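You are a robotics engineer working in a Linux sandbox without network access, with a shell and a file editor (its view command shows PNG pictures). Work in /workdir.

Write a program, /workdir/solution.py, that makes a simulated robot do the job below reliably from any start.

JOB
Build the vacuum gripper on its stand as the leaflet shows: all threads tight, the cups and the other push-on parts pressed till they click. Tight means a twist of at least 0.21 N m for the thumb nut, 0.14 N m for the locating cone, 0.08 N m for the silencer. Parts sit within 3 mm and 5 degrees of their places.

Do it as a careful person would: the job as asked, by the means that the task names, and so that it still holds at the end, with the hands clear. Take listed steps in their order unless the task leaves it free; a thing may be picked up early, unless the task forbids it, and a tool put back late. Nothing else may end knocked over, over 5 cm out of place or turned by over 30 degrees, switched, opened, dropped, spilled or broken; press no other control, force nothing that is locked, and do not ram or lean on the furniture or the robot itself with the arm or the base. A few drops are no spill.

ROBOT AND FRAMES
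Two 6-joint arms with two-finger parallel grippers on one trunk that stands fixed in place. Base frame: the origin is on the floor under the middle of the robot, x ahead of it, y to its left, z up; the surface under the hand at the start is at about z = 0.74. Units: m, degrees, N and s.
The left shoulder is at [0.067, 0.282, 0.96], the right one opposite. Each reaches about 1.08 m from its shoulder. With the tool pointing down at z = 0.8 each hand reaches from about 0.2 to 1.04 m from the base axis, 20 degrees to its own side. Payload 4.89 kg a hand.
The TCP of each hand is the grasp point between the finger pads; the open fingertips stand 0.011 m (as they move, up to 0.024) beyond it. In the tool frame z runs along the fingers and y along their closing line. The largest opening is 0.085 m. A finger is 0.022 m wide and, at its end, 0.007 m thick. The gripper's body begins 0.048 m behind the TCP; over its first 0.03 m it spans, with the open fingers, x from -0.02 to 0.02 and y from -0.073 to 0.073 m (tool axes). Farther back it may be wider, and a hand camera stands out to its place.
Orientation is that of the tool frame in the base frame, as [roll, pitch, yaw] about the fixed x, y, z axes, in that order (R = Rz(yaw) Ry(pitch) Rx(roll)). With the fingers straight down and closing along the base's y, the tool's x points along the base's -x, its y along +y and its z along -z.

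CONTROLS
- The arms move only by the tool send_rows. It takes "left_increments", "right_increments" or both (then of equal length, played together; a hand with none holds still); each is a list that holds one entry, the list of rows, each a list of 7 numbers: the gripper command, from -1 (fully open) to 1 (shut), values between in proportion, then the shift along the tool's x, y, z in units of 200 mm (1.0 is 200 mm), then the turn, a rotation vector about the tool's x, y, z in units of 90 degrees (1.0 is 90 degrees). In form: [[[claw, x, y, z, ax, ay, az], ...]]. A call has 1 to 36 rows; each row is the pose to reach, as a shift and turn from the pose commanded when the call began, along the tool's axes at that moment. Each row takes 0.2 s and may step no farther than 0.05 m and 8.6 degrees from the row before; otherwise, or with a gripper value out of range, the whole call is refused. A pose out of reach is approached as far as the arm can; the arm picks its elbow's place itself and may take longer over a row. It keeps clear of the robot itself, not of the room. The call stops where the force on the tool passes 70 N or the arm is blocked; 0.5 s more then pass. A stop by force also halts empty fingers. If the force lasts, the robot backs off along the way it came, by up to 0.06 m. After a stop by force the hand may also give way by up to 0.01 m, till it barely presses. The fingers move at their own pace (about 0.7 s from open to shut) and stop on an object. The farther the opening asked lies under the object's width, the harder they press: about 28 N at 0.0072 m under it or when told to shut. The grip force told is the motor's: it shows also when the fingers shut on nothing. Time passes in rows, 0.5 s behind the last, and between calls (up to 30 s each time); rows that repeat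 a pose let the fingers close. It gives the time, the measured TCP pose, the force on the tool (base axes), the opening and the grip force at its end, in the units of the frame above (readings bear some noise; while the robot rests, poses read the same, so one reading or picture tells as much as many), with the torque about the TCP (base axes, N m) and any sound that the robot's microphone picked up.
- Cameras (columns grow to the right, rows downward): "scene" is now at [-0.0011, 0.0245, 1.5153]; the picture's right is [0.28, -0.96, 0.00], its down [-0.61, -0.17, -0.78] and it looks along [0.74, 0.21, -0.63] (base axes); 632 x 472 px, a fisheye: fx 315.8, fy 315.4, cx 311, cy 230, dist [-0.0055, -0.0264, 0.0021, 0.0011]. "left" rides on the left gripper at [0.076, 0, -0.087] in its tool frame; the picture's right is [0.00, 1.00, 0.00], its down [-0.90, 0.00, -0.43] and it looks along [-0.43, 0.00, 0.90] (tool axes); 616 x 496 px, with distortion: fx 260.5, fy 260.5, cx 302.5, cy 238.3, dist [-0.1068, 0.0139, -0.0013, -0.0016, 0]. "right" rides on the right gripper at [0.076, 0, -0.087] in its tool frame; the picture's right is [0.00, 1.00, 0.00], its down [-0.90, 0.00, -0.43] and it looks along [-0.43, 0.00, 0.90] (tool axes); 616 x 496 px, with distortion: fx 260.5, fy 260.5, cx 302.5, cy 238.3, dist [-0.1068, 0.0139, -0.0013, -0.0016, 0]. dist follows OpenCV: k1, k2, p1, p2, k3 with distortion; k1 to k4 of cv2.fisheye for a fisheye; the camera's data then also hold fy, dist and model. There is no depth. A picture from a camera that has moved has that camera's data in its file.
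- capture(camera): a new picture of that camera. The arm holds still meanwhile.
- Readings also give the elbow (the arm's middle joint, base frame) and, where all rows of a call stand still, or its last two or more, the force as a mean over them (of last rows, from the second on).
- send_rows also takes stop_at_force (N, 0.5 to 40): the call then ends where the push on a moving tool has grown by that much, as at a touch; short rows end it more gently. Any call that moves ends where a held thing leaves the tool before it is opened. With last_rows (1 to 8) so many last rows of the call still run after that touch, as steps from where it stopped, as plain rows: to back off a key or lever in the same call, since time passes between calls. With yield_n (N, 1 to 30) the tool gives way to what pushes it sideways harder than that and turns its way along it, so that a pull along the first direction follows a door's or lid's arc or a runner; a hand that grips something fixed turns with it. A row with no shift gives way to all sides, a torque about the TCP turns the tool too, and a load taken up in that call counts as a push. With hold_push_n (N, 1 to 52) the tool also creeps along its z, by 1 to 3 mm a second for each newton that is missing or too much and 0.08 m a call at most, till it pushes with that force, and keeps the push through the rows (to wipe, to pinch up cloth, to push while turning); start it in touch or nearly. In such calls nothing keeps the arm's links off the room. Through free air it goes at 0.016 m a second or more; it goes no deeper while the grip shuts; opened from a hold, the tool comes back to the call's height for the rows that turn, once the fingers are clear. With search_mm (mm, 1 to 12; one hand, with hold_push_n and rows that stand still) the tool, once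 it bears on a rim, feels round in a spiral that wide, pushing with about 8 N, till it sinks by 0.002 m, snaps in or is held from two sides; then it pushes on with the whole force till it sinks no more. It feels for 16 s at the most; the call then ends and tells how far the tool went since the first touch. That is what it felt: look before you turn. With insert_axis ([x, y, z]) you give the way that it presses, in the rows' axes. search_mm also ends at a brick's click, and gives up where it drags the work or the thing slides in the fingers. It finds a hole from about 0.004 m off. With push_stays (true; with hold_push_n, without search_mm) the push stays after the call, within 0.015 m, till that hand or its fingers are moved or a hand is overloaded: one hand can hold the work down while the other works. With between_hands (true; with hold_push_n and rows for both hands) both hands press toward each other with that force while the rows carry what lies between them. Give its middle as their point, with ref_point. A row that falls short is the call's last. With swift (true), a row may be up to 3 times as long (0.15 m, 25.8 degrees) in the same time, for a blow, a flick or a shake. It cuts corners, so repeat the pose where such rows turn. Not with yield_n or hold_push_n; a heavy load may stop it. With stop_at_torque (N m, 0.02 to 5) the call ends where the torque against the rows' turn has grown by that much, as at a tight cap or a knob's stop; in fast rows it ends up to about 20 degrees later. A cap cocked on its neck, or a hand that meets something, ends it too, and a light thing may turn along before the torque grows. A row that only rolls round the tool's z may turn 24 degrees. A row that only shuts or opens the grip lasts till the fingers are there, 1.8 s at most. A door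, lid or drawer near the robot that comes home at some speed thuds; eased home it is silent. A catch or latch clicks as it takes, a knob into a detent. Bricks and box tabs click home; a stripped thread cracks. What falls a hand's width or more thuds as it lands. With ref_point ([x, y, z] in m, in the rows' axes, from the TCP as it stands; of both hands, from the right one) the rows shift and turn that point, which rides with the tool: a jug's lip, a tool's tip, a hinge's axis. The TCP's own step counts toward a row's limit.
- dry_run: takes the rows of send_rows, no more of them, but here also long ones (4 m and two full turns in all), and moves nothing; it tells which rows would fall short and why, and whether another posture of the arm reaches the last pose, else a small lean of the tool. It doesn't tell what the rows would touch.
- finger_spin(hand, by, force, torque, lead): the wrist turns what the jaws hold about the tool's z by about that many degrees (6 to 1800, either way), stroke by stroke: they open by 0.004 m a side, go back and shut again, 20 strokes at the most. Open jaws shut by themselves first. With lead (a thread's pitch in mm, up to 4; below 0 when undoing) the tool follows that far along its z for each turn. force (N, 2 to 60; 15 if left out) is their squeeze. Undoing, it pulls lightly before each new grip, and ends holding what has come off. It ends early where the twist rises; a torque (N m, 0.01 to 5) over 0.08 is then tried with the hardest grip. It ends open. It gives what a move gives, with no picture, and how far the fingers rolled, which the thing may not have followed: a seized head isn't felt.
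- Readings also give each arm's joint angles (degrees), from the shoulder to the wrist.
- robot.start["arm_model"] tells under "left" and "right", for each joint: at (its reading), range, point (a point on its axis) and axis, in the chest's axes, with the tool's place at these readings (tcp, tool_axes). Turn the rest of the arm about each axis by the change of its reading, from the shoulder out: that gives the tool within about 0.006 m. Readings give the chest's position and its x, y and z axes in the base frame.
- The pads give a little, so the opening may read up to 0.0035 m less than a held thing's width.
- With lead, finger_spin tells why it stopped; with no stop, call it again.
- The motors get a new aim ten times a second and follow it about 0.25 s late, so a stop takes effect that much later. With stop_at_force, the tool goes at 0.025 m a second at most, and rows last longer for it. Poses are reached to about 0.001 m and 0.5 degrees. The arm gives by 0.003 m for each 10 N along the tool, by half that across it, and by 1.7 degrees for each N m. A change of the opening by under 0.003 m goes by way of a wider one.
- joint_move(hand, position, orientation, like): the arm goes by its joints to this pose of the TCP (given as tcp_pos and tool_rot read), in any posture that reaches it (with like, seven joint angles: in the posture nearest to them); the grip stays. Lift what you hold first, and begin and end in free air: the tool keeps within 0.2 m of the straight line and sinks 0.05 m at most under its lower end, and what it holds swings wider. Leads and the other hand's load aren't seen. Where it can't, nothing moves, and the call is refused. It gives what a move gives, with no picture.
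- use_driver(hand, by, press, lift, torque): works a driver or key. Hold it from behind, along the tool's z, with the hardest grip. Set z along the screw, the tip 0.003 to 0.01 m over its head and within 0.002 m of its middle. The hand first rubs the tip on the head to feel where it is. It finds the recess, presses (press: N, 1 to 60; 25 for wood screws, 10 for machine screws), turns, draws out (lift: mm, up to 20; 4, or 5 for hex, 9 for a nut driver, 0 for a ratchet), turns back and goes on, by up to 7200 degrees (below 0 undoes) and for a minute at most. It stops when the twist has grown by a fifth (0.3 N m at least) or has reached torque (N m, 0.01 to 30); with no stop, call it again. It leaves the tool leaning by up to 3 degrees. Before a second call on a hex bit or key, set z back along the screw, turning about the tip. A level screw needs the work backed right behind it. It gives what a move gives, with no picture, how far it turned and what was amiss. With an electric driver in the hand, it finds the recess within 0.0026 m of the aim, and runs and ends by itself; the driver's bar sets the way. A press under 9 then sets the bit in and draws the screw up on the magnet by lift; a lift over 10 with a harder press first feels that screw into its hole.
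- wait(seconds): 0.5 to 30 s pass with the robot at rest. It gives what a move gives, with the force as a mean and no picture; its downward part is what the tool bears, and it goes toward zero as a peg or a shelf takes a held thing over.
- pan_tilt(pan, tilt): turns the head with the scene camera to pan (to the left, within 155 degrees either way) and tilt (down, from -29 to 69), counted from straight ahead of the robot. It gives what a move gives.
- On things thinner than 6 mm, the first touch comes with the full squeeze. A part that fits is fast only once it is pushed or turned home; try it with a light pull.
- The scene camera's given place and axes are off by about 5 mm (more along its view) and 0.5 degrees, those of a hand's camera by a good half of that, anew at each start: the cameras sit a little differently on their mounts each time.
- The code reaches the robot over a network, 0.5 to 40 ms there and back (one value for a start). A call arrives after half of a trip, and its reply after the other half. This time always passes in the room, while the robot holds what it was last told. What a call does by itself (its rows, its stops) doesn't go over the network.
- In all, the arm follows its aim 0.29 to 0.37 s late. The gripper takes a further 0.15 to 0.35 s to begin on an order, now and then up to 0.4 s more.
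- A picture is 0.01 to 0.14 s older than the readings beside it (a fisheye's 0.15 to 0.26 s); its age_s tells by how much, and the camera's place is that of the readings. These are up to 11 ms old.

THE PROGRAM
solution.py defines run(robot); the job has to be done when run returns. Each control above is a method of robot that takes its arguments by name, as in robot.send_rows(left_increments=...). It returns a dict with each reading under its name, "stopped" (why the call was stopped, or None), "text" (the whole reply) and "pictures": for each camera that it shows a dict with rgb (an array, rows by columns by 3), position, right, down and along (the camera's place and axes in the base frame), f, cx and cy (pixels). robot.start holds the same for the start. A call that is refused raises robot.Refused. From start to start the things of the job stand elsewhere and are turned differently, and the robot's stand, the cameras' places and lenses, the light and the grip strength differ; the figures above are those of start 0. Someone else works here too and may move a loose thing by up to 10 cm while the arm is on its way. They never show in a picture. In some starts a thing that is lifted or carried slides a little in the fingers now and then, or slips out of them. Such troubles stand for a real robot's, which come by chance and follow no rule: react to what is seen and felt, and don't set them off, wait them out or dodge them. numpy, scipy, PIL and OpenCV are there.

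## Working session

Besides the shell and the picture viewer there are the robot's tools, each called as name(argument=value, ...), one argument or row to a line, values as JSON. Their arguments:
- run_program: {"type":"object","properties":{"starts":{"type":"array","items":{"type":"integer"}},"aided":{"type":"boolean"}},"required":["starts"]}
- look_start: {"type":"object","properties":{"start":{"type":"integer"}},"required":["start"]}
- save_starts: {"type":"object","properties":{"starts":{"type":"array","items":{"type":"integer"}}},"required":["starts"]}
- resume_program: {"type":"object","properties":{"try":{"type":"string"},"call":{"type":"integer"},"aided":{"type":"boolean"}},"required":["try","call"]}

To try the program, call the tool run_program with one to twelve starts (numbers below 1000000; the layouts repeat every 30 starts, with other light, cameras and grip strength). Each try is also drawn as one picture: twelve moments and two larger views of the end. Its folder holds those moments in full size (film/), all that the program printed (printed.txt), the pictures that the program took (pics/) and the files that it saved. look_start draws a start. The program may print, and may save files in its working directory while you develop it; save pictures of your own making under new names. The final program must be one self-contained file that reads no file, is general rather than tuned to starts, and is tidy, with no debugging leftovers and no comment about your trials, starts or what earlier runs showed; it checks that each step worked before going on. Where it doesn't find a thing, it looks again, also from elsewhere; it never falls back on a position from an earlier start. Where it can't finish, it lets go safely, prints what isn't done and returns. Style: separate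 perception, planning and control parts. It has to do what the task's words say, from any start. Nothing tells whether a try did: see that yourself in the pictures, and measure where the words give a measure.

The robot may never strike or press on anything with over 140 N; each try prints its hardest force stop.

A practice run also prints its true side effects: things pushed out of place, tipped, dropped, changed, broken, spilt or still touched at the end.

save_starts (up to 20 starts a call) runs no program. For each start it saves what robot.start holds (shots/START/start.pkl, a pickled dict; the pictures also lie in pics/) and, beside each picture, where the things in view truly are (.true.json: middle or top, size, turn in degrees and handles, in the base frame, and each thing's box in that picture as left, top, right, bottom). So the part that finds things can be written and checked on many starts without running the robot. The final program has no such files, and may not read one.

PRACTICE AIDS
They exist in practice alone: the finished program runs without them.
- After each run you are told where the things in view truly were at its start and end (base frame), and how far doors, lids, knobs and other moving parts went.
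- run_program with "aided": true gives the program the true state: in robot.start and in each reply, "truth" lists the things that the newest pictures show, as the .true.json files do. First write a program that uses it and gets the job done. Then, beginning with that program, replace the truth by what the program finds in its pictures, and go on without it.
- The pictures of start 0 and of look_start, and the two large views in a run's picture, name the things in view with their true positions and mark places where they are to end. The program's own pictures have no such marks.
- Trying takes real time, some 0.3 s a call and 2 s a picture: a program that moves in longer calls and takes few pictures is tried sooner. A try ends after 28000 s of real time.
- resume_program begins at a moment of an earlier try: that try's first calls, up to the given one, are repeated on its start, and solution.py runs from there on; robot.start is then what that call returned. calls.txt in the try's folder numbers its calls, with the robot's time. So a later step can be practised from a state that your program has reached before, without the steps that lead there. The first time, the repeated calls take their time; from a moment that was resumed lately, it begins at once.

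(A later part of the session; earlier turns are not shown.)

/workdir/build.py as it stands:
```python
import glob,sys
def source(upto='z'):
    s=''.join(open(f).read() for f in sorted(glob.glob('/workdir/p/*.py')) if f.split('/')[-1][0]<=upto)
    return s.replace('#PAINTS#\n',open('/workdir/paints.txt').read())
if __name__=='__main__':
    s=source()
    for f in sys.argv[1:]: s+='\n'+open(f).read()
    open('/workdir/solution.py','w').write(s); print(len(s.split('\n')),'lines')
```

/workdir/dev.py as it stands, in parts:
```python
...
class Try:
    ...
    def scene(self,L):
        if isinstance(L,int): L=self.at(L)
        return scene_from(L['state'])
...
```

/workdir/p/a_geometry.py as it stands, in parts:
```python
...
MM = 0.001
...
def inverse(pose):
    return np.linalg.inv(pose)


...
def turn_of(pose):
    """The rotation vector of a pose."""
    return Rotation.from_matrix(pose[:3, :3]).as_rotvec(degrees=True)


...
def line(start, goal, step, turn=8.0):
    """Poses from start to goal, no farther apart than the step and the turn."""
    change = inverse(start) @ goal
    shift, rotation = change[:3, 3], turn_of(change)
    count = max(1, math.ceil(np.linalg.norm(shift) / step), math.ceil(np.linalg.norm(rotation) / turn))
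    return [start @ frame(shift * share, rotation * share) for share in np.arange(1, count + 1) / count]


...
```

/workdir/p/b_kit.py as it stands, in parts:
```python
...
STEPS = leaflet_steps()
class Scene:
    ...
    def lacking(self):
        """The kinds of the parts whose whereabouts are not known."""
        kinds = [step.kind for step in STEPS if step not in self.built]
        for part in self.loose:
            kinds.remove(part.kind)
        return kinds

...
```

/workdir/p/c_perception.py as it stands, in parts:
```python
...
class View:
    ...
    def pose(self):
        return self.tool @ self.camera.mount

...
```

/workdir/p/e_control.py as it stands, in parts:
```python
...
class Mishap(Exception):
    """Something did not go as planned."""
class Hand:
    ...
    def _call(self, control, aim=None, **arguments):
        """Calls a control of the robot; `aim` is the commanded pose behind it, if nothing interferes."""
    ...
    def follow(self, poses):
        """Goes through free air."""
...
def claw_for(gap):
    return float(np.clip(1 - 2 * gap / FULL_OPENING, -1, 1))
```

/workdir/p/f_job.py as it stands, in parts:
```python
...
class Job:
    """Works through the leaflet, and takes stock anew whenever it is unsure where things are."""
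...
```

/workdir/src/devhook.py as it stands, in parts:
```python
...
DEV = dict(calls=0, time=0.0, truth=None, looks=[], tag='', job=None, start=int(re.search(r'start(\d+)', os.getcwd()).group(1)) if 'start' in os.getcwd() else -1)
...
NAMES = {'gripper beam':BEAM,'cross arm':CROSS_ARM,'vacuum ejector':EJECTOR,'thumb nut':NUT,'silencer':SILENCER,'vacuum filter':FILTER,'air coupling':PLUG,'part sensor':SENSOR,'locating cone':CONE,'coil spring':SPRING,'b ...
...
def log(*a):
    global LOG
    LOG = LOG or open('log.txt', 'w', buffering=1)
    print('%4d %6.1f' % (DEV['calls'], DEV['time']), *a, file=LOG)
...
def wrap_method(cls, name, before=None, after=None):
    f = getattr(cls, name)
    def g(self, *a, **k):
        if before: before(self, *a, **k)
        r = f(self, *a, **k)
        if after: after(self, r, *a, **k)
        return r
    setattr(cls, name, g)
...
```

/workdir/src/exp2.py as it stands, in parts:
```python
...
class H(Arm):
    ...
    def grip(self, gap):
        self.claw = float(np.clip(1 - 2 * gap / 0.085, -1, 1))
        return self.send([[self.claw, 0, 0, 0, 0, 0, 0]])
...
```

```bash
cd /workdir && free -m | head -2 && ls src && cat > src/exp_drop.py <<'EOF'

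# ---------------- dev only: lets go of carried parts on purpose, to exercise the recoveries ----------------
DEV['limit'] = 4800
_rng = np.random.default_rng(DEV['start'] + 1000)
_fly = Job.fly
def fly(job, hand, goal, gap=None):
    step = DEV.get('step'); early = step is not None and STEPS.index(step) < 5
    p = (0.42 if DEV['tag'] == 'mate' else 0.08) * (0 if early and DEV['start'] % 2 else 1)
    if hand.part is None or _rng.random() > p: return _fly(job, hand, goal, gap)
    route = job.navigators[hand].route(hand.aim, goal, hand.gap, hand.part, hand.hold)
    poses = [pose for a, b in zip([hand.aim, *route], route) for pose in line(a, b, 0.046, 8.2)]
    k = min(int((len(poses) + 1) * _rng.random() ** 0.4), len(poses)); part = hand.part
    first = max(k - 8, 0)
    if first: hand.follow(poses[:first])
    rest = (poses[first:] + [poses[-1]] * 16)[:k - first + 3]
    rows = [[hand.claw if i < k - first - 2 else claw_for(hand.grip.width + 0.003), *(s[:3, 3] / 0.2).tolist(), *(turn_of(s) / 90).tolist()] for i, s in enumerate(inverse(hand.aim) @ np.array(rest))]
    hand.part = None; hand.claw = rows[-1][0]
    hand._call(hand.robot.send_rows, rest[-1], **{f'{hand.side}_increments': [rows]})
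    log('  INJECT', part.kind.name, k, len(poses), 'at', np.round(((rest[-3] @ hand.hold)[:3, 3] - job.scene.stand.pose[:3, 3]) / MM))
    raise Mishap(f'the {part.kind.name} has left the fingers (on purpose)')
Job.fly = fly
def log_sweep(job, hand, m): DEV['tag'] = 'sweep'; log('  SWEEP', m.part.kind.name, np.round(m.part.middle / MM), hand.side, np.round((m.goal - m.start)[:3, 3] / MM), 'lean %.0f' % np.degrees(np.arccos(-m.start[2, 2])))
wrap_method(Job, 'sweep', log_sweep)
def after_survey(job, r):
    for kind in dict.fromkeys(job.scene.lacking()): log('  LACKING', kind.name, [(t['centre'], t['tilt']) for t in DEV['truth'] or [] if NAMES.get(t['name']) is kind])
wrap_method(Job, 'survey', after=after_survey)
EOF
python build.py src/devhook.py src/exp_drop.py && python -c "import solution"
```

```text
               total        used        free      shared  buff/cache   available
Mem:            3991         380        3611          13         245        3611
base0.py
collect.py
devhook.py
exp1.py
exp2.py
exp_noise.py
exp_pop.py
exp_pop2.py
2205 lines
```

run_program(
  starts=[84,85,86,87,88,89,90,91,92,93,94,96],
  aided=true,
)

```text
start 84: the program ran to its end; ended at 3349 s after 1968 calls; force stops 0; side effects: none; picture: runs/029_start84/film.png
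truly, at the start (base frame, m): gripper beam middle [0.802, 0.325, 0.766], turned 177.0 degrees; cross arm middle [0.84, 0.58, 0.766], turned 83.0 degrees; coil spring middle [0.997, 0.178, 0.752], turned 49.0 degrees; coil spring middle [0.779, -0.113, 0.752], turned 35.0 degrees; cross arm middle [0.857, 0.479, 0.766], turned 105.0 degrees; coil spring middle [0.824, -0.135, 0.752], turned 50.0 degrees; coil spring middle [0.769, 0.082, 0.752], turned -147.0 degrees; thumb nut middle [0.735, -0.367, 0.75], turned 30.0 degrees; locating cone middle [0.814, -0.062, 0.775], turned -156.0 degrees; bellows cup middle [0.673, -0.157, 0.755], turned -74.0 degrees; bellows cup middle [0.724, 0.143, 0.755], turned 1.0 degrees; thumb nut middle [0.66, -0.503, 0.75], turned 167.0 degrees; locating cone middle [0.847, -0.483, 0.775], turned 169.0 degrees; bellows cup middle [1.035, -0.114, 0.755], turned 72.0 degrees; bellows cup middle [0.743, -0.234, 0.755], turned 8.0 degrees; vacuum ejector middle [0.915, -0.398, 0.759], turned -47.0 degrees
truly, at the end (base frame, m): gripper beam middle [0.855, 0.05, 0.811], turned -91.0 degrees; cross arm middle [0.857, 0.138, 0.837], turned 90.0 degrees; coil spring middle [0.997, 0.178, 0.752], turned 49.0 degrees; coil spring middle [0.779, -0.113, 0.752], turned 35.0 degrees; cross arm middle [0.853, -0.038, 0.837], turned 89.0 degrees; coil spring middle [0.824, -0.135, 0.752], turned 50.0 degrees; thumb nut middle [0.836, -0.089, 0.75], turned -76.0 degrees; locating cone middle [0.899, -0.181, 0.775], turned -172.0 degrees; bellows cup middle [0.673, -0.157, 0.755], turned -74.0 degrees; bellows cup middle [0.7, 0.041, 0.755], turned -4.0 degrees; thumb nut middle [0.854, -0.038, 0.835], turned -31.0 degrees; locating cone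 middle [0.847, -0.483, 0.775], turned 169.0 degrees; bellows cup middle [0.739, -0.34, 0.755], turned 19.0 degrees; bellows cup middle [0.743, -0.234, 0.755], turned 8.0 degrees; vacuum ejector middle [0.915, -0.398, 0.759], turned -47.0 degrees; silencer middle [0.899, -0.491, 0.76], turned 139.0 degrees
Taking stock again, because the plug has left the fingers (on purpose).
Taking stock again, because the plug has left the fingers (on purpose).
Taking stock again, because the spring has left the fingers (on purpose).
Taking stock again, because the thumb nut has left the fingers (on purpose).
Taking stock again, because the thumb nut has left the fingers (on purpose).
Taking stock again, because the thumb nut has left the fingers (on purpose).
Taking stock again, because the thumb nut has left the fingers (on purpose).
Taking stock again, because the thumb nut has left the fingers (on purpose).
Taking stock again, because the right thumb nut did not get tight.
Taking stock again, because no way was found to fit the left thumb nut.
Taking stock again, because no way was found to fit the left thumb nut.
Stopping, because no way was found to fit the left thumb nut.
Not done: left thumb nut, ejector, silencer, filter, plug, sensor, right cone, left cone, spring 1 on the right cross arm, spring 2 on the right cross arm, spring 1 on the left cross arm, spring 2 on the left cross arm, cup 1 on the right cross arm, cup 2 on the right cross arm, cup 1 on the left cross arm, cup 2 on the left cross arm.

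start 85: the program ran to its end; ended at 3202 s after 1824 calls; force stops 0; side effects: none; picture: runs/029_start85/film.png
truly, at the start (base frame, m): gripper beam middle [0.922, 0.205, 0.767], turned 100.0 degrees; cross arm middle [0.842, 0.422, 0.766], turned -89.0 degrees; coil spring middle [0.75, -0.069, 0.752], turned -121.0 degrees; coil spring middle [0.759, 0.144, 0.752], turned 107.0 degrees; cross arm middle [0.773, 0.529, 0.766], turned -80.0 degrees; coil spring middle [0.738, 0.277, 0.752], turned -90.0 degrees; coil spring middle [0.661, 0.192, 0.752], turned 13.0 degrees; thumb nut middle [0.738, -0.506, 0.75], turned 78.0 degrees; locating cone middle [0.805, -0.309, 0.775], turned 17.0 degrees; bellows cup middle [0.952, -0.396, 0.755], turned -115.0 degrees; bellows cup middle [0.854, -0.185, 0.755], turned -179.0 degrees; thumb nut middle [0.763, -0.165, 0.75], turned -33.0 degrees; locating cone middle [0.702, -0.395, 0.775], turned -19.0 degrees; bellows cup middle [0.694, 0.025, 0.755], turned -8.0 degrees; bellows cup middle [0.694, -0.177, 0.755], turned 127.0 degrees; vacuum ejector middle [0.963, -0.105, 0.759], turned -91.0 degrees
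truly, at the end (base frame, m): gripper beam middle [0.855, 0.05, 0.811], turned -91.0 degrees; cross arm middle [0.854, -0.038, 0.837], turned -91.0 degrees; coil spring middle [0.762, -0.036, 0.843], turned -170.0 degrees; coil spring middle [1.031, 0.111, 0.752], turned 112.0 degrees; cross arm middle [0.856, 0.138, 0.837], turned -91.0 degrees; coil spring middle [0.945, -0.038, 0.843], turned -88.0 degrees; coil spring middle [0.934, 0.066, 0.752], turned -14.0 degrees; thumb nut middle [0.856, 0.138, 0.835], turned -97.0 degrees; locating cone middle [0.853, -0.094, 0.846], turned 161.0 degrees; bellows cup middle [0.952, -0.396, 0.755], turned -115.0 degrees; bellows cup middle [0.854, -0.185, 0.755], turned -179.0 degrees; thumb nut middle [0.854, -0.038, 0.835], turned 108.0 degrees; locating cone middle [0.857, 0.194, 0.846], turned -168.0 degrees; bellows cup middle [0.694, 0.025, 0.755], turned -8.0 degrees; bellows cup middle [0.694, -0.177, 0.755], turned 127.0 degrees; vacuum ejector middle [0.855, 0.05, 0.83], turned -91.0 degrees
Taking stock again, because the beam has left the fingers.
Taking stock again, because the filter has left the fingers (on purpose).
Taking stock again, because the filter has left the fingers (on purpose).
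Taking stock again, because the cone has left the fingers (on purpose).
Taking stock again, because the spring has left the fingers (on purpose).
Taking stock again, because the spring has left the fingers (on purpose).
Taking stock again, because the spring has left the fingers (on purpose).
Taking stock again, because the fingers did not close on the part as they should.
Taking stock again, because no way was found to fit the spring 1 on the left cross arm.
Taking stock again, because no way was found to fit the spring 1 on the left cross arm.
Stopping, because no way was found to fit the spring 1 on the left cross arm.
Not done: spring 1 on the left cross arm, spring 2 on the left cross arm, cup 1 on the right cross arm, cup 2 on the right cross arm, cup 1 on the left cross arm, cup 2 on the left cross arm.

start 86: the program ran to its end; ended at 885 s after 527 calls; force stops 0; side effects: none; picture: runs/029_start86/film.png
truly, at the start (base frame, m): gripper beam middle [0.794, 0.255, 0.766], turned 71.0 degrees; cross arm middle [0.851, 0.472, 0.766], turned -90.0 degrees; coil spring middle [0.959, 0.116, 0.752], turned 27.0 degrees; coil spring middle [0.662, 0.307, 0.752], turned -75.0 degrees; cross arm middle [0.776, 0.58, 0.766], turned 56.0 degrees; coil spring middle [0.801, 0.0, 0.752], turned -113.0 degrees; coil spring middle [0.742, 0.019, 0.752], turned -175.0 degrees; thumb nut middle [0.709, -0.279, 0.75], turned 28.0 degrees; locating cone middle [0.974, -0.423, 0.775], turned 93.0 degrees; bellows cup middle [0.937, -0.031, 0.755], turned -171.0 degrees; bellows cup middle [0.841, -0.156, 0.755], turned -144.0 degrees; thumb nut middle [0.658, -0.033, 0.75], turned 93.0 degrees; locating cone middle [0.769, -0.354, 0.775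], turned 9.0 degrees; bellows cup middle [0.782, -0.296, 0.755], turned 123.0 degrees; bellows cup middle [0.637, -0.13, 0.755], turned -158.0 degrees; vacuum ejector middle [0.929, -0.18, 0.759], turned -111.0 degrees
truly, at the end (base frame, m): gripper beam middle [0.855, 0.1, 0.811], turned -90.0 degrees; cross arm middle [0.854, 0.071, 0.808], turned 89.0 degrees; coil spring middle [0.76, -0.221, 0.752], turned 14.0 degrees; coil spring middle [0.662, 0.307, 0.752], turned -75.0 degrees; cross arm middle [0.854, 0.012, 0.837], turned 90.0 degrees; coil spring middle [0.92, 0.32, 0.752], turned -37.0 degrees; thumb nut middle [0.709, -0.279, 0.75], turned 28.0 degrees; locating cone middle [0.974, -0.423, 0.775], turned 93.0 degrees; bellows cup middle [0.86, -0.4, 0.755], turned 167.0 degrees; bellows cup middle [0.841, -0.156, 0.755], turned -144.0 degrees; thumb nut middle [0.658, -0.033, 0.75], turned 93.0 degrees; locating cone middle [0.769, -0.354, 0.775], turned 9.0 degrees; bellows cup middle [0.782, -0.296, 0.755], turned 123.0 degrees; bellows cup middle [0.637, -0.13, 0.755], turned -158.0 degrees; vacuum ejector middle [0.929, -0.18, 0.759], turned -111.0 degrees; silencer middle [0.932, -0.348, 0.76], turned 159.0 degrees
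Taking stock again, because the fingers did not close on the part as they should.
Taking stock again, because the cross arm has left the fingers (on purpose).
Taking stock again, because no way was found to fit the left cross arm.
Taking stock again, because no way was found to fit the left cross arm.
Stopping, because no way was found to fit the left cross arm.
Not done: left cross arm, right thumb nut, left thumb nut, ejector, silencer, filter, plug, sensor, right cone, left cone, spring 1 on the right cross arm, spring 2 on the right cross arm, spring 1 on the left cross arm, spring 2 on the left cross arm, cup 1 on the right cross arm, cup 2 on the right cross arm, cup 1 on the left cross arm, cup 2 on the left cross arm.

start 87: the program ran to its end; ended at 1774 s after 1039 calls; force stops 0; side effects: none; picture: runs/029_start87/film.png
truly, at the start (base frame, m): gripper beam middle [0.794, 0.382, 0.766], turned -1.0 degrees; cross arm middle [0.746, 0.524, 0.766], turned -98.0 degrees; coil spring middle [0.712, 0.144, 0.752], turned 130.0 degrees; coil spring middle [0.938, 0.288, 0.752], turned -105.0 degrees; cross arm middle [0.778, 0.646, 0.766], turned 66.0 degrees; coil spring middle [0.982, 0.005, 0.752], turned 36.0 degrees; coil spring middle [0.872, 0.009, 0.752], turned 92.0 degrees; thumb nut middle [0.872, -0.312, 0.75], turned -57.0 degrees; locating cone middle [0.804, -0.237, 0.775], turned -134.0 degrees; bellows cup middle [0.788, -0.341, 0.755], turned 113.0 degrees; bellows cup middle [1.027, -0.069, 0.755], turned -29.0 degrees; thumb nut middle [1.049, -0.265, 0.75], turned -173.0 degrees; locating cone middle [0.664, -0.33, 0.775], turned 58.0 degrees; bellows cup middle [0.919, -0.115, 0.755], turned -90.0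 degrees; bellows cup middle [0.698, -0.046, 0.755], turned -173.0 degrees; vacuum ejector middle [0.923, -0.416, 0.759], turned -156.0 degrees
truly, at the end (base frame, m): gripper beam middle [0.855, 0.15, 0.811], turned -91.0 degrees; cross arm middle [0.854, 0.062, 0.837], turned -91.0 degrees; coil spring middle [0.712, 0.144, 0.752], turned 130.0 degrees; coil spring middle [0.92, 0.48, 0.752], turned -95.0 degrees; cross arm middle [0.856, 0.238, 0.837], turned 89.0 degrees; coil spring middle [0.74, -0.14, 0.752], turned 21.0 degrees; thumb nut middle [0.854, 0.062, 0.835], turned 96.0 degrees; locating cone middle [0.804, -0.237, 0.775], turned -134.0 degrees; bellows cup middle [0.788, -0.341, 0.755], turned 113.0 degrees; bellows cup middle [1.027, -0.069, 0.755], turned -29.0 degrees; thumb nut middle [0.856, 0.238, 0.835], turned 1.0 degrees; locating cone middle [0.664, -0.33, 0.775], turned 58.0 degrees; bellows cup middle [0.919, -0.115, 0.755], turned -90.0 degrees; bellows cup middle [0.698, -0.046, 0.755], turned -173.0 degrees; vacuum ejector middle [0.855, 0.15, 0.83], turned -91.0 degrees; silencer middle [0.823, 0.151, 0.801], turned 10.0 degrees
Taking stock again, because the fingers did not close on the part as they should.
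Taking stock again, because the spring has left the fingers.
Taking stock again, because the silencer has left the fingers (on purpose).
Taking stock again, because no way was found to fit the silencer.
Taking stock again, because no way was found to fit the silencer.
Stopping, because no way was found to fit the silencer.
Not done: silencer, filter, plug, sensor, right cone, left cone, spring 1 on the right cross arm, spring 2 on the right cross arm, spring 1 on the left cross arm, spring 2 on the left cross arm, cup 1 on the right cross arm, cup 2 on the right cross arm, cup 1 on the left cross arm, cup 2 on the left cross arm.

start 88: the program ran to its end; ended at 2405 s after 1381 calls; force stops 0; side effects: none; picture: runs/029_start88/film.png
truly, at the start (base frame, m): gripper beam middle [0.834, 0.323, 0.766], turned -7.0 degrees; cross arm middle [0.985, 0.445, 0.766], turned -91.0 degrees; coil spring middle [0.644, 0.115, 0.752], turned -23.0 degrees; coil spring middle [0.777, 0.201, 0.752], turned -12.0 degrees; cross arm middle [0.775, 0.6, 0.766], turned -138.0 degrees; coil spring middle [0.648, -0.037, 0.752], turned -50.0 degrees; coil spring middle [0.985, 0.137, 0.752], turned -173.0 degrees; thumb nut middle [0.728, 0.11, 0.75], turned 95.0 degrees; locating cone middle [0.725, -0.183, 0.775], turned -62.0 degrees; bellows cup middle [0.678, -0.256, 0.755], turned 22.0 degrees; bellows cup middle [0.806, -0.036, 0.755], turned -121.0 degrees; thumb nut middle [0.869, -0.323, 0.75], turned 31.0 degrees; locating cone middle [0.738, -0.401, 0.775], turned 32.0 degrees; bellows cup middle [0.817, -0.201, 0.755], turned -119.0 degrees; bellows cup middle [0.924, -0.12, 0.755], turned -98.0 degrees; vacuum ejector middle [1.019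, -0.313, 0.759], turned -39.0 degrees
truly, at the end (base frame, m): gripper beam middle [0.855, 0.1, 0.811], turned -91.0 degrees; cross arm middle [0.854, 0.012, 0.837], turned -91.0 degrees; coil spring middle [0.644, 0.115, 0.752], turned -23.0 degrees; cross arm middle [0.856, 0.188, 0.837], turned -91.0 degrees; coil spring middle [0.648, -0.037, 0.752], turned -50.0 degrees; coil spring middle [0.94, 0.54, 0.752], turned -145.0 degrees; thumb nut middle [0.854, 0.012, 0.835], turned 139.0 degrees; locating cone middle [0.725, -0.183, 0.775], turned -62.0 degrees; bellows cup middle [0.678, -0.256, 0.755], turned 22.0 degrees; bellows cup middle [0.92, -0.22, 0.755], turned -130.0 degrees; thumb nut middle [0.856, 0.188, 0.835], turned 145.0 degrees; locating cone middle [0.738, -0.401, 0.775], turned 32.0 degrees; bellows cup middle [0.817, -0.201, 0.755], turned -119.0 degrees; bellows cup middle [0.924, -0.12, 0.755], turned -98.0 degrees; vacuum ejector middle [0.855, 0.1, 0.83], turned -91.0 degrees; silencer middle [0.936, 0.156, 0.76], turned 140.0 degrees
Taking stock again, because the silencer has left the fingers (on purpose).
Taking stock again, because the beam has left the fingers (on purpose).
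Taking stock again, because the beam has left the fingers (on purpose).
Taking stock again, because the silencer has left the fingers (on purpose).
Taking stock again, because the silencer has left the fingers (on purpose).
Taking stock again, because no way was found to fit the silencer.
Taking stock again, because no way was found to fit the silencer.
Stopping, because no way was found to fit the silencer.
Not done: silencer, filter, plug, sensor, right cone, left cone, spring 1 on the right cross arm, spring 2 on the right cross arm, spring 1 on the left cross arm, spring 2 on the left cross arm, cup 1 on the right cross arm, cup 2 on the right cross arm, cup 1 on the left cross arm, cup 2 on the left cross arm.

start 89: the program ran to its end; ended at 3657 s after 2055 calls; force stops 0; side effects: none; picture: runs/029_start89/film.png
truly, at the start (base frame, m): gripper beam middle [0.845, 0.291, 0.766], turned -26.0 degrees; cross arm middle [0.778, 0.519, 0.766], turned 94.0 degrees; coil spring middle [0.721, 0.123, 0.752], turned 136.0 degrees; coil spring middle [0.77, -0.009, 0.752], turned -165.0 degrees; cross arm middle [0.831, 0.459, 0.766], turned -95.0 degrees; coil spring middle [0.745, -0.125, 0.752], turned 114.0 degrees; coil spring middle [0.758, -0.063, 0.752], turned 154.0 degrees; thumb nut middle [0.865, -0.168, 0.75], turned -13.0 degrees; locating cone middle [0.824, -0.241, 0.775], turned 90.0 degrees; bellows cup middle [0.673, -0.131, 0.755], turned 135.0 degrees; bellows cup middle [0.965, -0.208, 0.755], turned -161.0 degrees; thumb nut middle [0.841, -0.108, 0.75], turned -113.0 degrees; locating cone middle [0.936, -0.115, 0.775], turned -88.0 degrees; bellows cup middle [0.773, -0.483, 0.755], turned -79.0 degrees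; bellows cup middle [0.984, -0.351, 0.755], turned 31.0 degrees; vacuum ejector middle [0.702, -0.343, 0.759], turned -49.0 degrees
truly, at the end (base frame, m): gripper beam middle [0.855, 0.05, 0.811], turned -91.0 degrees; cross arm middle [0.855, 0.138, 0.837], turned 89.0 degrees; coil spring middle [0.764, 0.139, 0.843], turned -121.0 degrees; coil spring middle [0.762, -0.036, 0.843], turned -129.0 degrees; cross arm middle [0.853, -0.037, 0.837], turned -91.0 degrees; coil spring middle [0.945, -0.039, 0.843], turned 147.0 degrees; coil spring middle [0.948, 0.137, 0.843], turned 1.0 degrees; thumb nut middle [0.854, -0.038, 0.835], turned 59.0 degrees; locating cone middle [0.857, 0.194, 0.846], turned -54.0 degrees; bellows cup middle [0.761, -0.036, 0.87], turned 138.0 degrees; bellows cup middle [0.945, -0.038, 0.87], turned -153.0 degrees; thumb nut middle [0.856, 0.138, 0.835], turned 35.0 degrees; locating cone middle [0.853, -0.094, 0.846], turned 39.0 degrees; bellows cup middle [0.947, 0.137, 0.87], turned -31.0 degrees; bellows cup middle [0.763, 0.139, 0.87], turned 66.0 degrees; vacuum ejector middle [0.855, 0.05, 0.83], turned -90.0 degrees
Taking stock again, because the ejector has left the fingers (on purpose).
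Taking stock again, because the silencer has left the fingers (on purpose).
Taking stock again, because the filter has left the fingers (on purpose).
Taking stock again, because the sensor has left the fingers (on purpose).
Taking stock again, because the spring has left the fingers (on purpose).
Taking stock again, because the spring has left the fingers (on purpose).
The gripper is built.

start 90: the program ran to its end; ended at 1655 s after 954 calls; force stops 0; side effects: none; picture: runs/029_start90/film.png
truly, at the start (base frame, m): gripper beam middle [0.886, 0.223, 0.766], turned 28.0 degrees; cross arm middle [0.819, 0.397, 0.766], turned -89.0 degrees; coil spring middle [0.754, -0.093, 0.752], turned -35.0 degrees; coil spring middle [0.746, 0.023, 0.752], turned 106.0 degrees; cross arm middle [0.88, 0.476, 0.766], turned 101.0 degrees; coil spring middle [0.753, -0.054, 0.752], turned -11.0 degrees; coil spring middle [0.809, -0.096, 0.752], turned 6.0 degrees; thumb nut middle [0.764, -0.37, 0.75], turned -78.0 degrees; locating cone middle [0.825, -0.391, 0.775], turned 2.0 degrees; bellows cup middle [1.022, -0.104, 0.755], turned 116.0 degrees; bellows cup middle [1.003, -0.225, 0.755], turned -47.0 degrees; thumb nut middle [0.966, -0.047, 0.75], turned -74.0 degrees; locating cone middle [0.908, -0.133, 0.775], turned 163.0 degrees; bellows cup middle [0.645, -0.359, 0.755], turned -123.0 degrees; bellows cup middle [0.704, -0.094, 0.755], turned 91.0 degrees; vacuum ejector middle [0.696, -0.247, 0.759], turned 118.0 degrees
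truly, at the end (base frame, m): gripper beam middle [0.855, 0.05, 0.811], turned -91.0 degrees; cross arm middle [0.854, -0.038, 0.837], turned 89.0 degrees; coil spring middle [0.754, -0.093, 0.752], turned -35.0 degrees; coil spring middle [0.746, 0.023, 0.752], turned 106.0 degrees; cross arm middle [0.856, 0.138, 0.837], turned 89.0 degrees; thumb nut middle [0.856, 0.138, 0.835], turned 138.0 degrees; locating cone middle [0.825, -0.391, 0.775], turned 2.0 degrees; bellows cup middle [1.022, -0.104, 0.755], turned 116.0 degrees; bellows cup middle [1.003, -0.225, 0.755], turned -47.0 degrees; thumb nut middle [0.854, -0.038, 0.835], turned 38.0 degrees; locating cone middle [0.908, -0.133, 0.775], turned 163.0 degrees; bellows cup middle [0.645, -0.359, 0.755], turned -123.0 degrees; bellows cup middle [0.704, -0.094, 0.755], turned 91.0 degrees; vacuum ejector middle [0.855, 0.05, 0.83], turned -91.0 degrees; silencer middle [0.855, 0.075, 0.859], turned 7.0 degrees; vacuum filter middle [0.901, -0.011, 0.802], turned -56.0 degrees
Taking stock again, because the thumb nut has left the fingers.
Taking stock again, because the filter has left the fingers (on purpose).
Taking stock again, because no way was found to fit the filter.
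Taking stock again, because no way was found to fit the filter.
Stopping, because no way was found to fit the filter.
Not done: filter, plug, sensor, right cone, left cone, spring 1 on the right cross arm, spring 2 on the right cross arm, spring 1 on the left cross arm, spring 2 on the left cross arm, cup 1 on the right cross arm, cup 2 on the right cross arm, cup 1 on the left cross arm, cup 2 on the left cross arm.

start 91: the program ran to its end; ended at 2552 s after 1473 calls; force stops 0; side effects: none; picture: runs/029_start91/film.png
truly, at the start (base frame, m): gripper beam middle [0.865, 0.3, 0.766], turned -2.0 degrees; cross arm middle [0.989, 0.405, 0.766], turned -89.0 degrees; coil spring middle [0.732, 0.043, 0.752], turned 114.0 degrees; coil spring middle [0.849, 0.192, 0.752], turned -125.0 degrees; cross arm middle [0.826, 0.514, 0.766], turned 86.0 degrees; coil spring middle [0.961, 0.176, 0.752], turned 178.0 degrees; coil spring middle [0.749, -0.414, 0.752], turned -168.0 degrees; thumb nut middle [0.67, -0.357, 0.75], turned -6.0 degrees; locating cone middle [0.895, -0.347, 0.775], turned -74.0 degrees; bellows cup middle [0.888, -0.101, 0.755], turned -176.0 degrees; bellows cup middle [1.119, -0.35, 0.755], turned 112.0 degrees; thumb nut middle [0.85, -0.298, 0.75], turned 139.0 degrees; locating cone middle [0.727, -0.233, 0.775], turned -152.0 degrees; bellows cup middle [1.053, -0.23, 0.755], turned -167.0 degrees; bellows cup middle [0.814, -0.504, 0.755], turned 147.0 degrees; vacuum ejector middle [0.959, -0.519, 0.759], turned -65.0 degrees
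truly, at the end (base frame, m): gripper beam middle [0.855, 0.05, 0.811], turned -91.0 degrees; cross arm middle [0.854, -0.037, 0.837], turned -91.0 degrees; coil spring middle [0.732, 0.043, 0.752], turned 114.0 degrees; coil spring middle [0.739, 0.22, 0.752], turned -142.0 degrees; cross arm middle [0.856, 0.139, 0.837], turned 89.0 degrees; coil spring middle [0.961, 0.176, 0.752], turned 178.0 degrees; thumb nut middle [0.856, 0.138, 0.835], turned 160.0 degrees; locating cone middle [0.895, -0.347, 0.775], turned -74.0 degrees; bellows cup middle [0.761, -0.14, 0.755], turned -156.0 degrees; bellows cup middle [1.119, -0.35, 0.755], turned 112.0 degrees; thumb nut middle [0.854, -0.038, 0.835], turned -67.0 degrees; locating cone middle [0.727, -0.233, 0.775], turned -152.0 degrees; bellows cup middle [1.053, -0.23, 0.755], turned -167.0 degrees; bellows cup middle [0.814, -0.504, 0.755], turned 147.0 degrees; vacuum ejector middle [1.055, 0.105, 0.755], turned 10.0 degrees; silencer middle [0.687, -0.505, 0.76], turned 114.0 degrees
Taking stock again, because the ejector has left the fingers (on purpose).
Taking stock again, because no way was found to fit the ejector.
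Taking stock again, because no way was found to fit the ejector.
Taking stock again, because no way was found to fit the ejector.
Stopping, because no way was found to fit the ejector.
Not done: ejector, silencer, filter, plug, sensor, right cone, left cone, spring 1 on the right cross arm, spring 2 on the right cross arm, spring 1 on the left cross arm, spring 2 on the left cross arm, cup 1 on the right cross arm, cup 2 on the right cross arm, cup 1 on the left cross arm, cup 2 on the left cross arm.

start 92: the program ran to its end; ended at 1552 s after 907 calls; force stops 0; side effects: none; picture: runs/029_start92/film.png
truly, at the start (base frame, m): gripper beam middle [0.853, 0.169, 0.766], turned -21.0 degrees; cross arm middle [0.755, 0.357, 0.766], turned 75.0 degrees; coil spring middle [0.656, 0.009, 0.752], turned 58.0 degrees; coil spring middle [0.703, -0.008, 0.752], turned -157.0 degrees; cross arm middle [0.767, 0.448, 0.766], turned 83.0 degrees; coil spring middle [0.65, -0.117, 0.752], turned -112.0 degrees; coil spring middle [0.91, -0.224, 0.752], turned 173.0 degrees; thumb nut middle [0.933, -0.382, 0.75], turned -29.0 degrees; locating cone middle [0.754, -0.519, 0.775], turned -121.0 degrees; bellows cup middle [0.731, -0.583, 0.755], turned -164.0 degrees; bellows cup middle [1.049, -0.347, 0.755], turned 118.0 degrees; thumb nut middle [0.956, -0.229, 0.75], turned 148.0 degrees; locating cone middle [1.089, -0.451, 0.775], turned -98.0 degrees; bellows cup middle [0.808, -0.181, 0.755], turned -106.0 degrees; bellows cup middle [0.7, -0.107, 0.755], turned -164.0 degrees; vacuum ejector middle [0.853, -0.43, 0.759], turned -69.0 degrees
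truly, at the end (base frame, m): gripper beam middle [0.855, -0.05, 0.811], turned -90.0 degrees; cross arm middle [0.855, -0.138, 0.837], turned 89.0 degrees; coil spring middle [0.656, 0.009, 0.752], turned 58.0 degrees; coil spring middle [0.703, -0.008, 0.752], turned -157.0 degrees; cross arm middle [0.856, 0.047, 0.824], turned -86.0 degrees; coil spring middle [0.65, -0.117, 0.752], turned -112.0 degrees; thumb nut middle [0.933, -0.382, 0.75], turned -29.0 degrees; locating cone middle [0.754, -0.519, 0.775], turned -121.0 degrees; bellows cup middle [0.731, -0.583, 0.755], turned -164.0 degrees; bellows cup middle [1.049, -0.347, 0.755], turned 118.0 degrees; locating cone middle [1.089, -0.451, 0.775], turned -98.0 degrees; bellows cup middle [0.767, -0.22, 0.755], turned -76.0 degrees; bellows cup middle [0.7, -0.107, 0.755], turned -164.0 degrees; vacuum ejector middle [0.853, -0.43, 0.759], turned -69.0 degrees; silencer middle [0.713, -0.321, 0.76], turned -164.0 degrees; vacuum filter middle [0.97, -0.557, 0.757], turned -71.0 degrees
Taking stock again, because the cup has left the fingers (on purpose).
Taking stock again, because the beam has left the fingers (on purpose).
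Taking stock again, because the beam has left the fingers (on purpose).
Taking stock again, because the cross arm has left the fingers.
Taking stock again, because the cross arm has left the fingers.
Taking stock again, because the cross arm has left the fingers (on purpose).
Taking stock again, because no way was found to fit the left cross arm.
Taking stock again, because no way was found to fit the left cross arm.
Stopping, because no way was found to fit the left cross arm.
Not done: left cross arm, right thumb nut, left thumb nut, ejector, silencer, filter, plug, sensor, right cone, left cone, spring 1 on the right cross arm, spring 2 on the right cross arm, spring 1 on the left cross arm, spring 2 on the left cross arm, cup 1 on the right cross arm, cup 2 on the right cross arm, cup 1 on the left cross arm, cup 2 on the left cross arm.

start 93: the program ran to its end; ended at 2321 s after 1354 calls; force stops 0; side effects: none; picture: runs/029_start93/film.png
truly, at the start (base frame, m): gripper beam middle [0.82, 0.108, 0.766], turned 1.0 degrees; cross arm middle [0.901, 0.274, 0.766], turned 104.0 degrees; coil spring middle [0.719, 0.011, 0.752], turned 74.0 degrees; coil spring middle [0.811, -0.24, 0.752], turned -98.0 degrees; cross arm middle [0.887, 0.491, 0.766], turned -51.0 degrees; coil spring middle [0.701, -0.174, 0.752], turned -144.0 degrees; coil spring middle [0.845, -0.175, 0.752], turned 139.0 degrees; thumb nut middle [0.734, -0.094, 0.75], turned 93.0 degrees; locating cone middle [0.707, -0.602, 0.775], turned 127.0 degrees; bellows cup middle [0.857, -0.5, 0.755], turned -74.0 degrees; bellows cup middle [0.681, -0.285, 0.755], turned -169.0 degrees; thumb nut middle [0.857, -0.245, 0.75], turned -85.0 degrees; locating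 cone middle [0.765, -0.532, 0.775], turned -94.0 degrees; bellows cup middle [0.737, -0.369, 0.755], turned 32.0 degrees; bellows cup middle [0.681, -0.436, 0.755], turned -51.0 degrees; vacuum ejector middle [1.073, -0.541, 0.759], turned -151.0 degrees
truly, at the end (base frame, m): gripper beam middle [0.855, -0.05, 0.811], turned -91.0 degrees; cross arm middle [0.854, -0.137, 0.837], turned 89.0 degrees; coil spring middle [0.719, 0.011, 0.752], turned 74.0 degrees; coil spring middle [0.811, -0.24, 0.752], turned -98.0 degrees; cross arm middle [0.856, 0.038, 0.837], turned -90.0 degrees; coil spring middle [0.701, -0.174, 0.752], turned -144.0 degrees; thumb nut middle [0.856, 0.038, 0.835], turned -77.0 degrees; locating cone middle [0.707, -0.602, 0.775], turned 127.0 degrees; bellows cup middle [0.857, -0.5, 0.755], turned -74.0 degrees; bellows cup middle [0.681, -0.285, 0.755], turned -169.0 degrees; thumb nut middle [0.854, -0.138, 0.835], turned 118.0 degrees; locating cone middle [0.765, -0.532, 0.775], turned -94.0 degrees; bellows cup middle [0.737, -0.369, 0.755], turned 32.0 degrees; bellows cup middle [0.681, -0.436, 0.755], turned -51.0 degrees; vacuum ejector middle [0.855, -0.05, 0.83], turned -90.0 degrees; silencer middle [0.855, -0.025, 0.859], turned -29.0 degrees
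Taking stock again, because the filter has left the fingers (on purpose).
Taking stock again, because the plug has left the fingers (on purpose).
Taking stock again, because the plug has left the fingers (on purpose).
Taking stock again, because no way was found to fit the plug.
Taking stock again, because no way was found to fit the plug.
Taking stock again, because no way was found to fit the plug.
no way was found to fit the plug
Stopping, because DEV cap.
Not done: plug, sensor, right cone, left cone, spring 1 on the right cross arm, spring 2 on the right cross arm, spring 1 on the left cross arm, spring 2 on the left cross arm, cup 1 on the right cross arm, cup 2 on the right cross arm, cup 1 on the left cross arm, cup 2 on the left cross arm.

start 94: the program ran to its end; ended at 806 s after 476 calls; force stops 0; side effects: none; picture: runs/029_start94/film.png
truly, at the start (base frame, m): gripper beam middle [0.866, 0.254, 0.766], turned -160.0 degrees; cross arm middle [0.792, 0.526, 0.766], turned -99.0 degrees; coil spring middle [0.735, 0.083, 0.752], turned 33.0 degrees; coil spring middle [0.951, -0.038, 0.752], turned -38.0 degrees; cross arm middle [0.826, 0.421, 0.766], turned 102.0 degrees; coil spring middle [0.642, -0.17, 0.752], turned 128.0 degrees; coil spring middle [0.689, 0.005, 0.752], turned -134.0 degrees; thumb nut middle [0.739, -0.326, 0.75], turned -178.0 degrees; locating cone middle [0.796, -0.442, 0.775], turned -131.0 degrees; bellows cup middle [0.88, -0.302, 0.755], turned -36.0 degrees; bellows cup middle [1.0, -0.176, 0.755], turned -74.0 degrees; thumb nut middle [0.981, -0.408, 0.75], turned -79.0 degrees; locating cone middle [0.89, -0.239, 0.775], turned -3.0 degrees; bellows cup middle [0.684, -0.298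, 0.755], turned 130.0 degrees; bellows cup middle [0.692, -0.402, 0.755], turned 56.0 degrees; vacuum ejector middle [0.845, -0.132, 0.759], turned -145.0 degrees
truly, at the end (base frame, m): gripper beam middle [0.855, 0.05, 0.811], turned -90.0 degrees; cross arm middle [0.854, -0.038, 0.837], turned -90.0 degrees; coil spring middle [0.735, 0.083, 0.752], turned 33.0 degrees; cross arm middle [0.837, 0.24, 0.753], turned -89.0 degrees; coil spring middle [0.642, -0.17, 0.752], turned 128.0 degrees; coil spring middle [0.689, 0.005, 0.752], turned -134.0 degrees; thumb nut middle [0.739, -0.326, 0.75], turned -178.0 degrees; locating cone middle [0.796, -0.442, 0.775], turned -131.0 degrees; bellows cup middle [0.88, -0.302, 0.755], turned -36.0 degrees; bellows cup middle [1.0, -0.176, 0.755], turned -74.0 degrees; thumb nut middle [0.981, -0.408, 0.75], turned -79.0 degrees; locating cone middle [0.89, -0.239, 0.775], turned -3.0 degrees; bellows cup middle [0.684, -0.298, 0.755], turned 130.0 degrees; bellows cup middle [0.692, -0.402, 0.755], turned 56.0 degrees; vacuum ejector middle [0.78, -0.16, 0.759], turned 180.0 degrees; silencer middle [0.689, -0.134, 0.76], turned -128.0 degrees
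Taking stock again, because the beam has left the fingers (on purpose).
Taking stock again, because the cross arm has left the fingers (on purpose).
Taking stock again, because no way was found to fit the left cross arm.
Taking stock again, because no way was found to fit the left cross arm.
Stopping, because no way was found to fit the left cross arm.
Not done: left cross arm, right thumb nut, left thumb nut, ejector, silencer, filter, plug, sensor, right cone, left cone, spring 1 on the right cross arm, spring 2 on the right cross arm, spring 1 on the left cross arm, spring 2 on the left cross arm, cup 1 on the right cross arm, cup 2 on the right cross arm, cup 1 on the left cross arm, cup 2 on the left cross arm.

start 96: the program ran to its end; ended at 886 s after 509 calls; force stops 0; side effects: none; picture: runs/029_start96/film.png
truly, at the start (base frame, m): gripper beam middle [0.809, 0.321, 0.766], turned -9.0 degrees; cross arm middle [0.913, 0.578, 0.766], turned -110.0 degrees; coil spring middle [0.654, 0.12, 0.752], turned -176.0 degrees; coil spring middle [0.695, 0.083, 0.752], turned 55.0 degrees; cross arm middle [0.87, 0.466, 0.766], turned 97.0 degrees; coil spring middle [0.892, 0.185, 0.752], turned 91.0 degrees; coil spring middle [0.75, 0.131, 0.752], turned 99.0 degrees; thumb nut middle [0.8, -0.118, 0.75], turned -151.0 degrees; locating cone middle [0.815, -0.187, 0.775], turned 132.0 degrees; bellows cup middle [0.861, -0.089, 0.755], turned 59.0 degrees; bellows cup middle [0.873, -0.317, 0.755], turned -141.0 degrees; thumb nut middle [0.898, -0.241, 0.75], turned 56.0 degrees; locating cone middle [0.735, -0.347, 0.775], turned -74.0 degrees; bellows cup middle [0.735, 0.028, 0.755], turned -99.0 degrees; bellows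 cup middle [0.82, -0.411, 0.755], turned -86.0 degrees; vacuum ejector middle [0.756, -0.282, 0.759], turned -23.0 degrees
truly, at the end (base frame, m): gripper beam middle [0.855, 0.05, 0.811], turned -90.0 degrees; cross arm middle [0.913, 0.578, 0.766], turned -110.0 degrees; coil spring middle [0.654, 0.12, 0.752], turned -176.0 degrees; coil spring middle [0.695, 0.083, 0.752], turned 55.0 degrees; cross arm middle [0.851, -0.021, 0.845], turned 92.0 degrees; coil spring middle [0.96, 0.38, 0.752], turned 103.0 degrees; coil spring middle [0.718, 0.158, 0.752], turned 86.0 degrees; thumb nut middle [0.8, -0.118, 0.75], turned -151.0 degrees; locating cone middle [0.815, -0.187, 0.775], turned 132.0 degrees; bellows cup middle [0.919, -0.421, 0.755], turned 40.0 degrees; bellows cup middle [0.873, -0.317, 0.755], turned -141.0 degrees; locating cone middle [0.735, -0.347, 0.775], turned -74.0 degrees; bellows cup middle [0.735, 0.028, 0.755], turned -99.0 degrees; bellows cup middle [0.82, -0.411, 0.755], turned -86.0 degrees; vacuum ejector middle [0.756, -0.282, 0.759], turned -23.0 degrees; silencer middle [0.951, -0.191, 0.76], turned -66.0 degrees
Taking stock again, because the cross arm has left the fingers (on purpose).
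Taking stock again, because the cross arm has left the fingers (on purpose).
Taking stock again, because no way was found to fit the right cross arm.
Taking stock again, because no way was found to fit the right cross arm.
Stopping, because no way was found to fit the right cross arm.
Not done: right cross arm, left cross arm, right thumb nut, left thumb nut, ejector, silencer, filter, plug, sensor, right cone, left cone, spring 1 on the right cross arm, spring 2 on the right cross arm, spring 1 on the left cross arm, spring 2 on the left cross arm, cup 1 on the right cross arm, cup 2 on the right cross arm, cup 1 on the left cross arm, cup 2 on the left cross arm.
```

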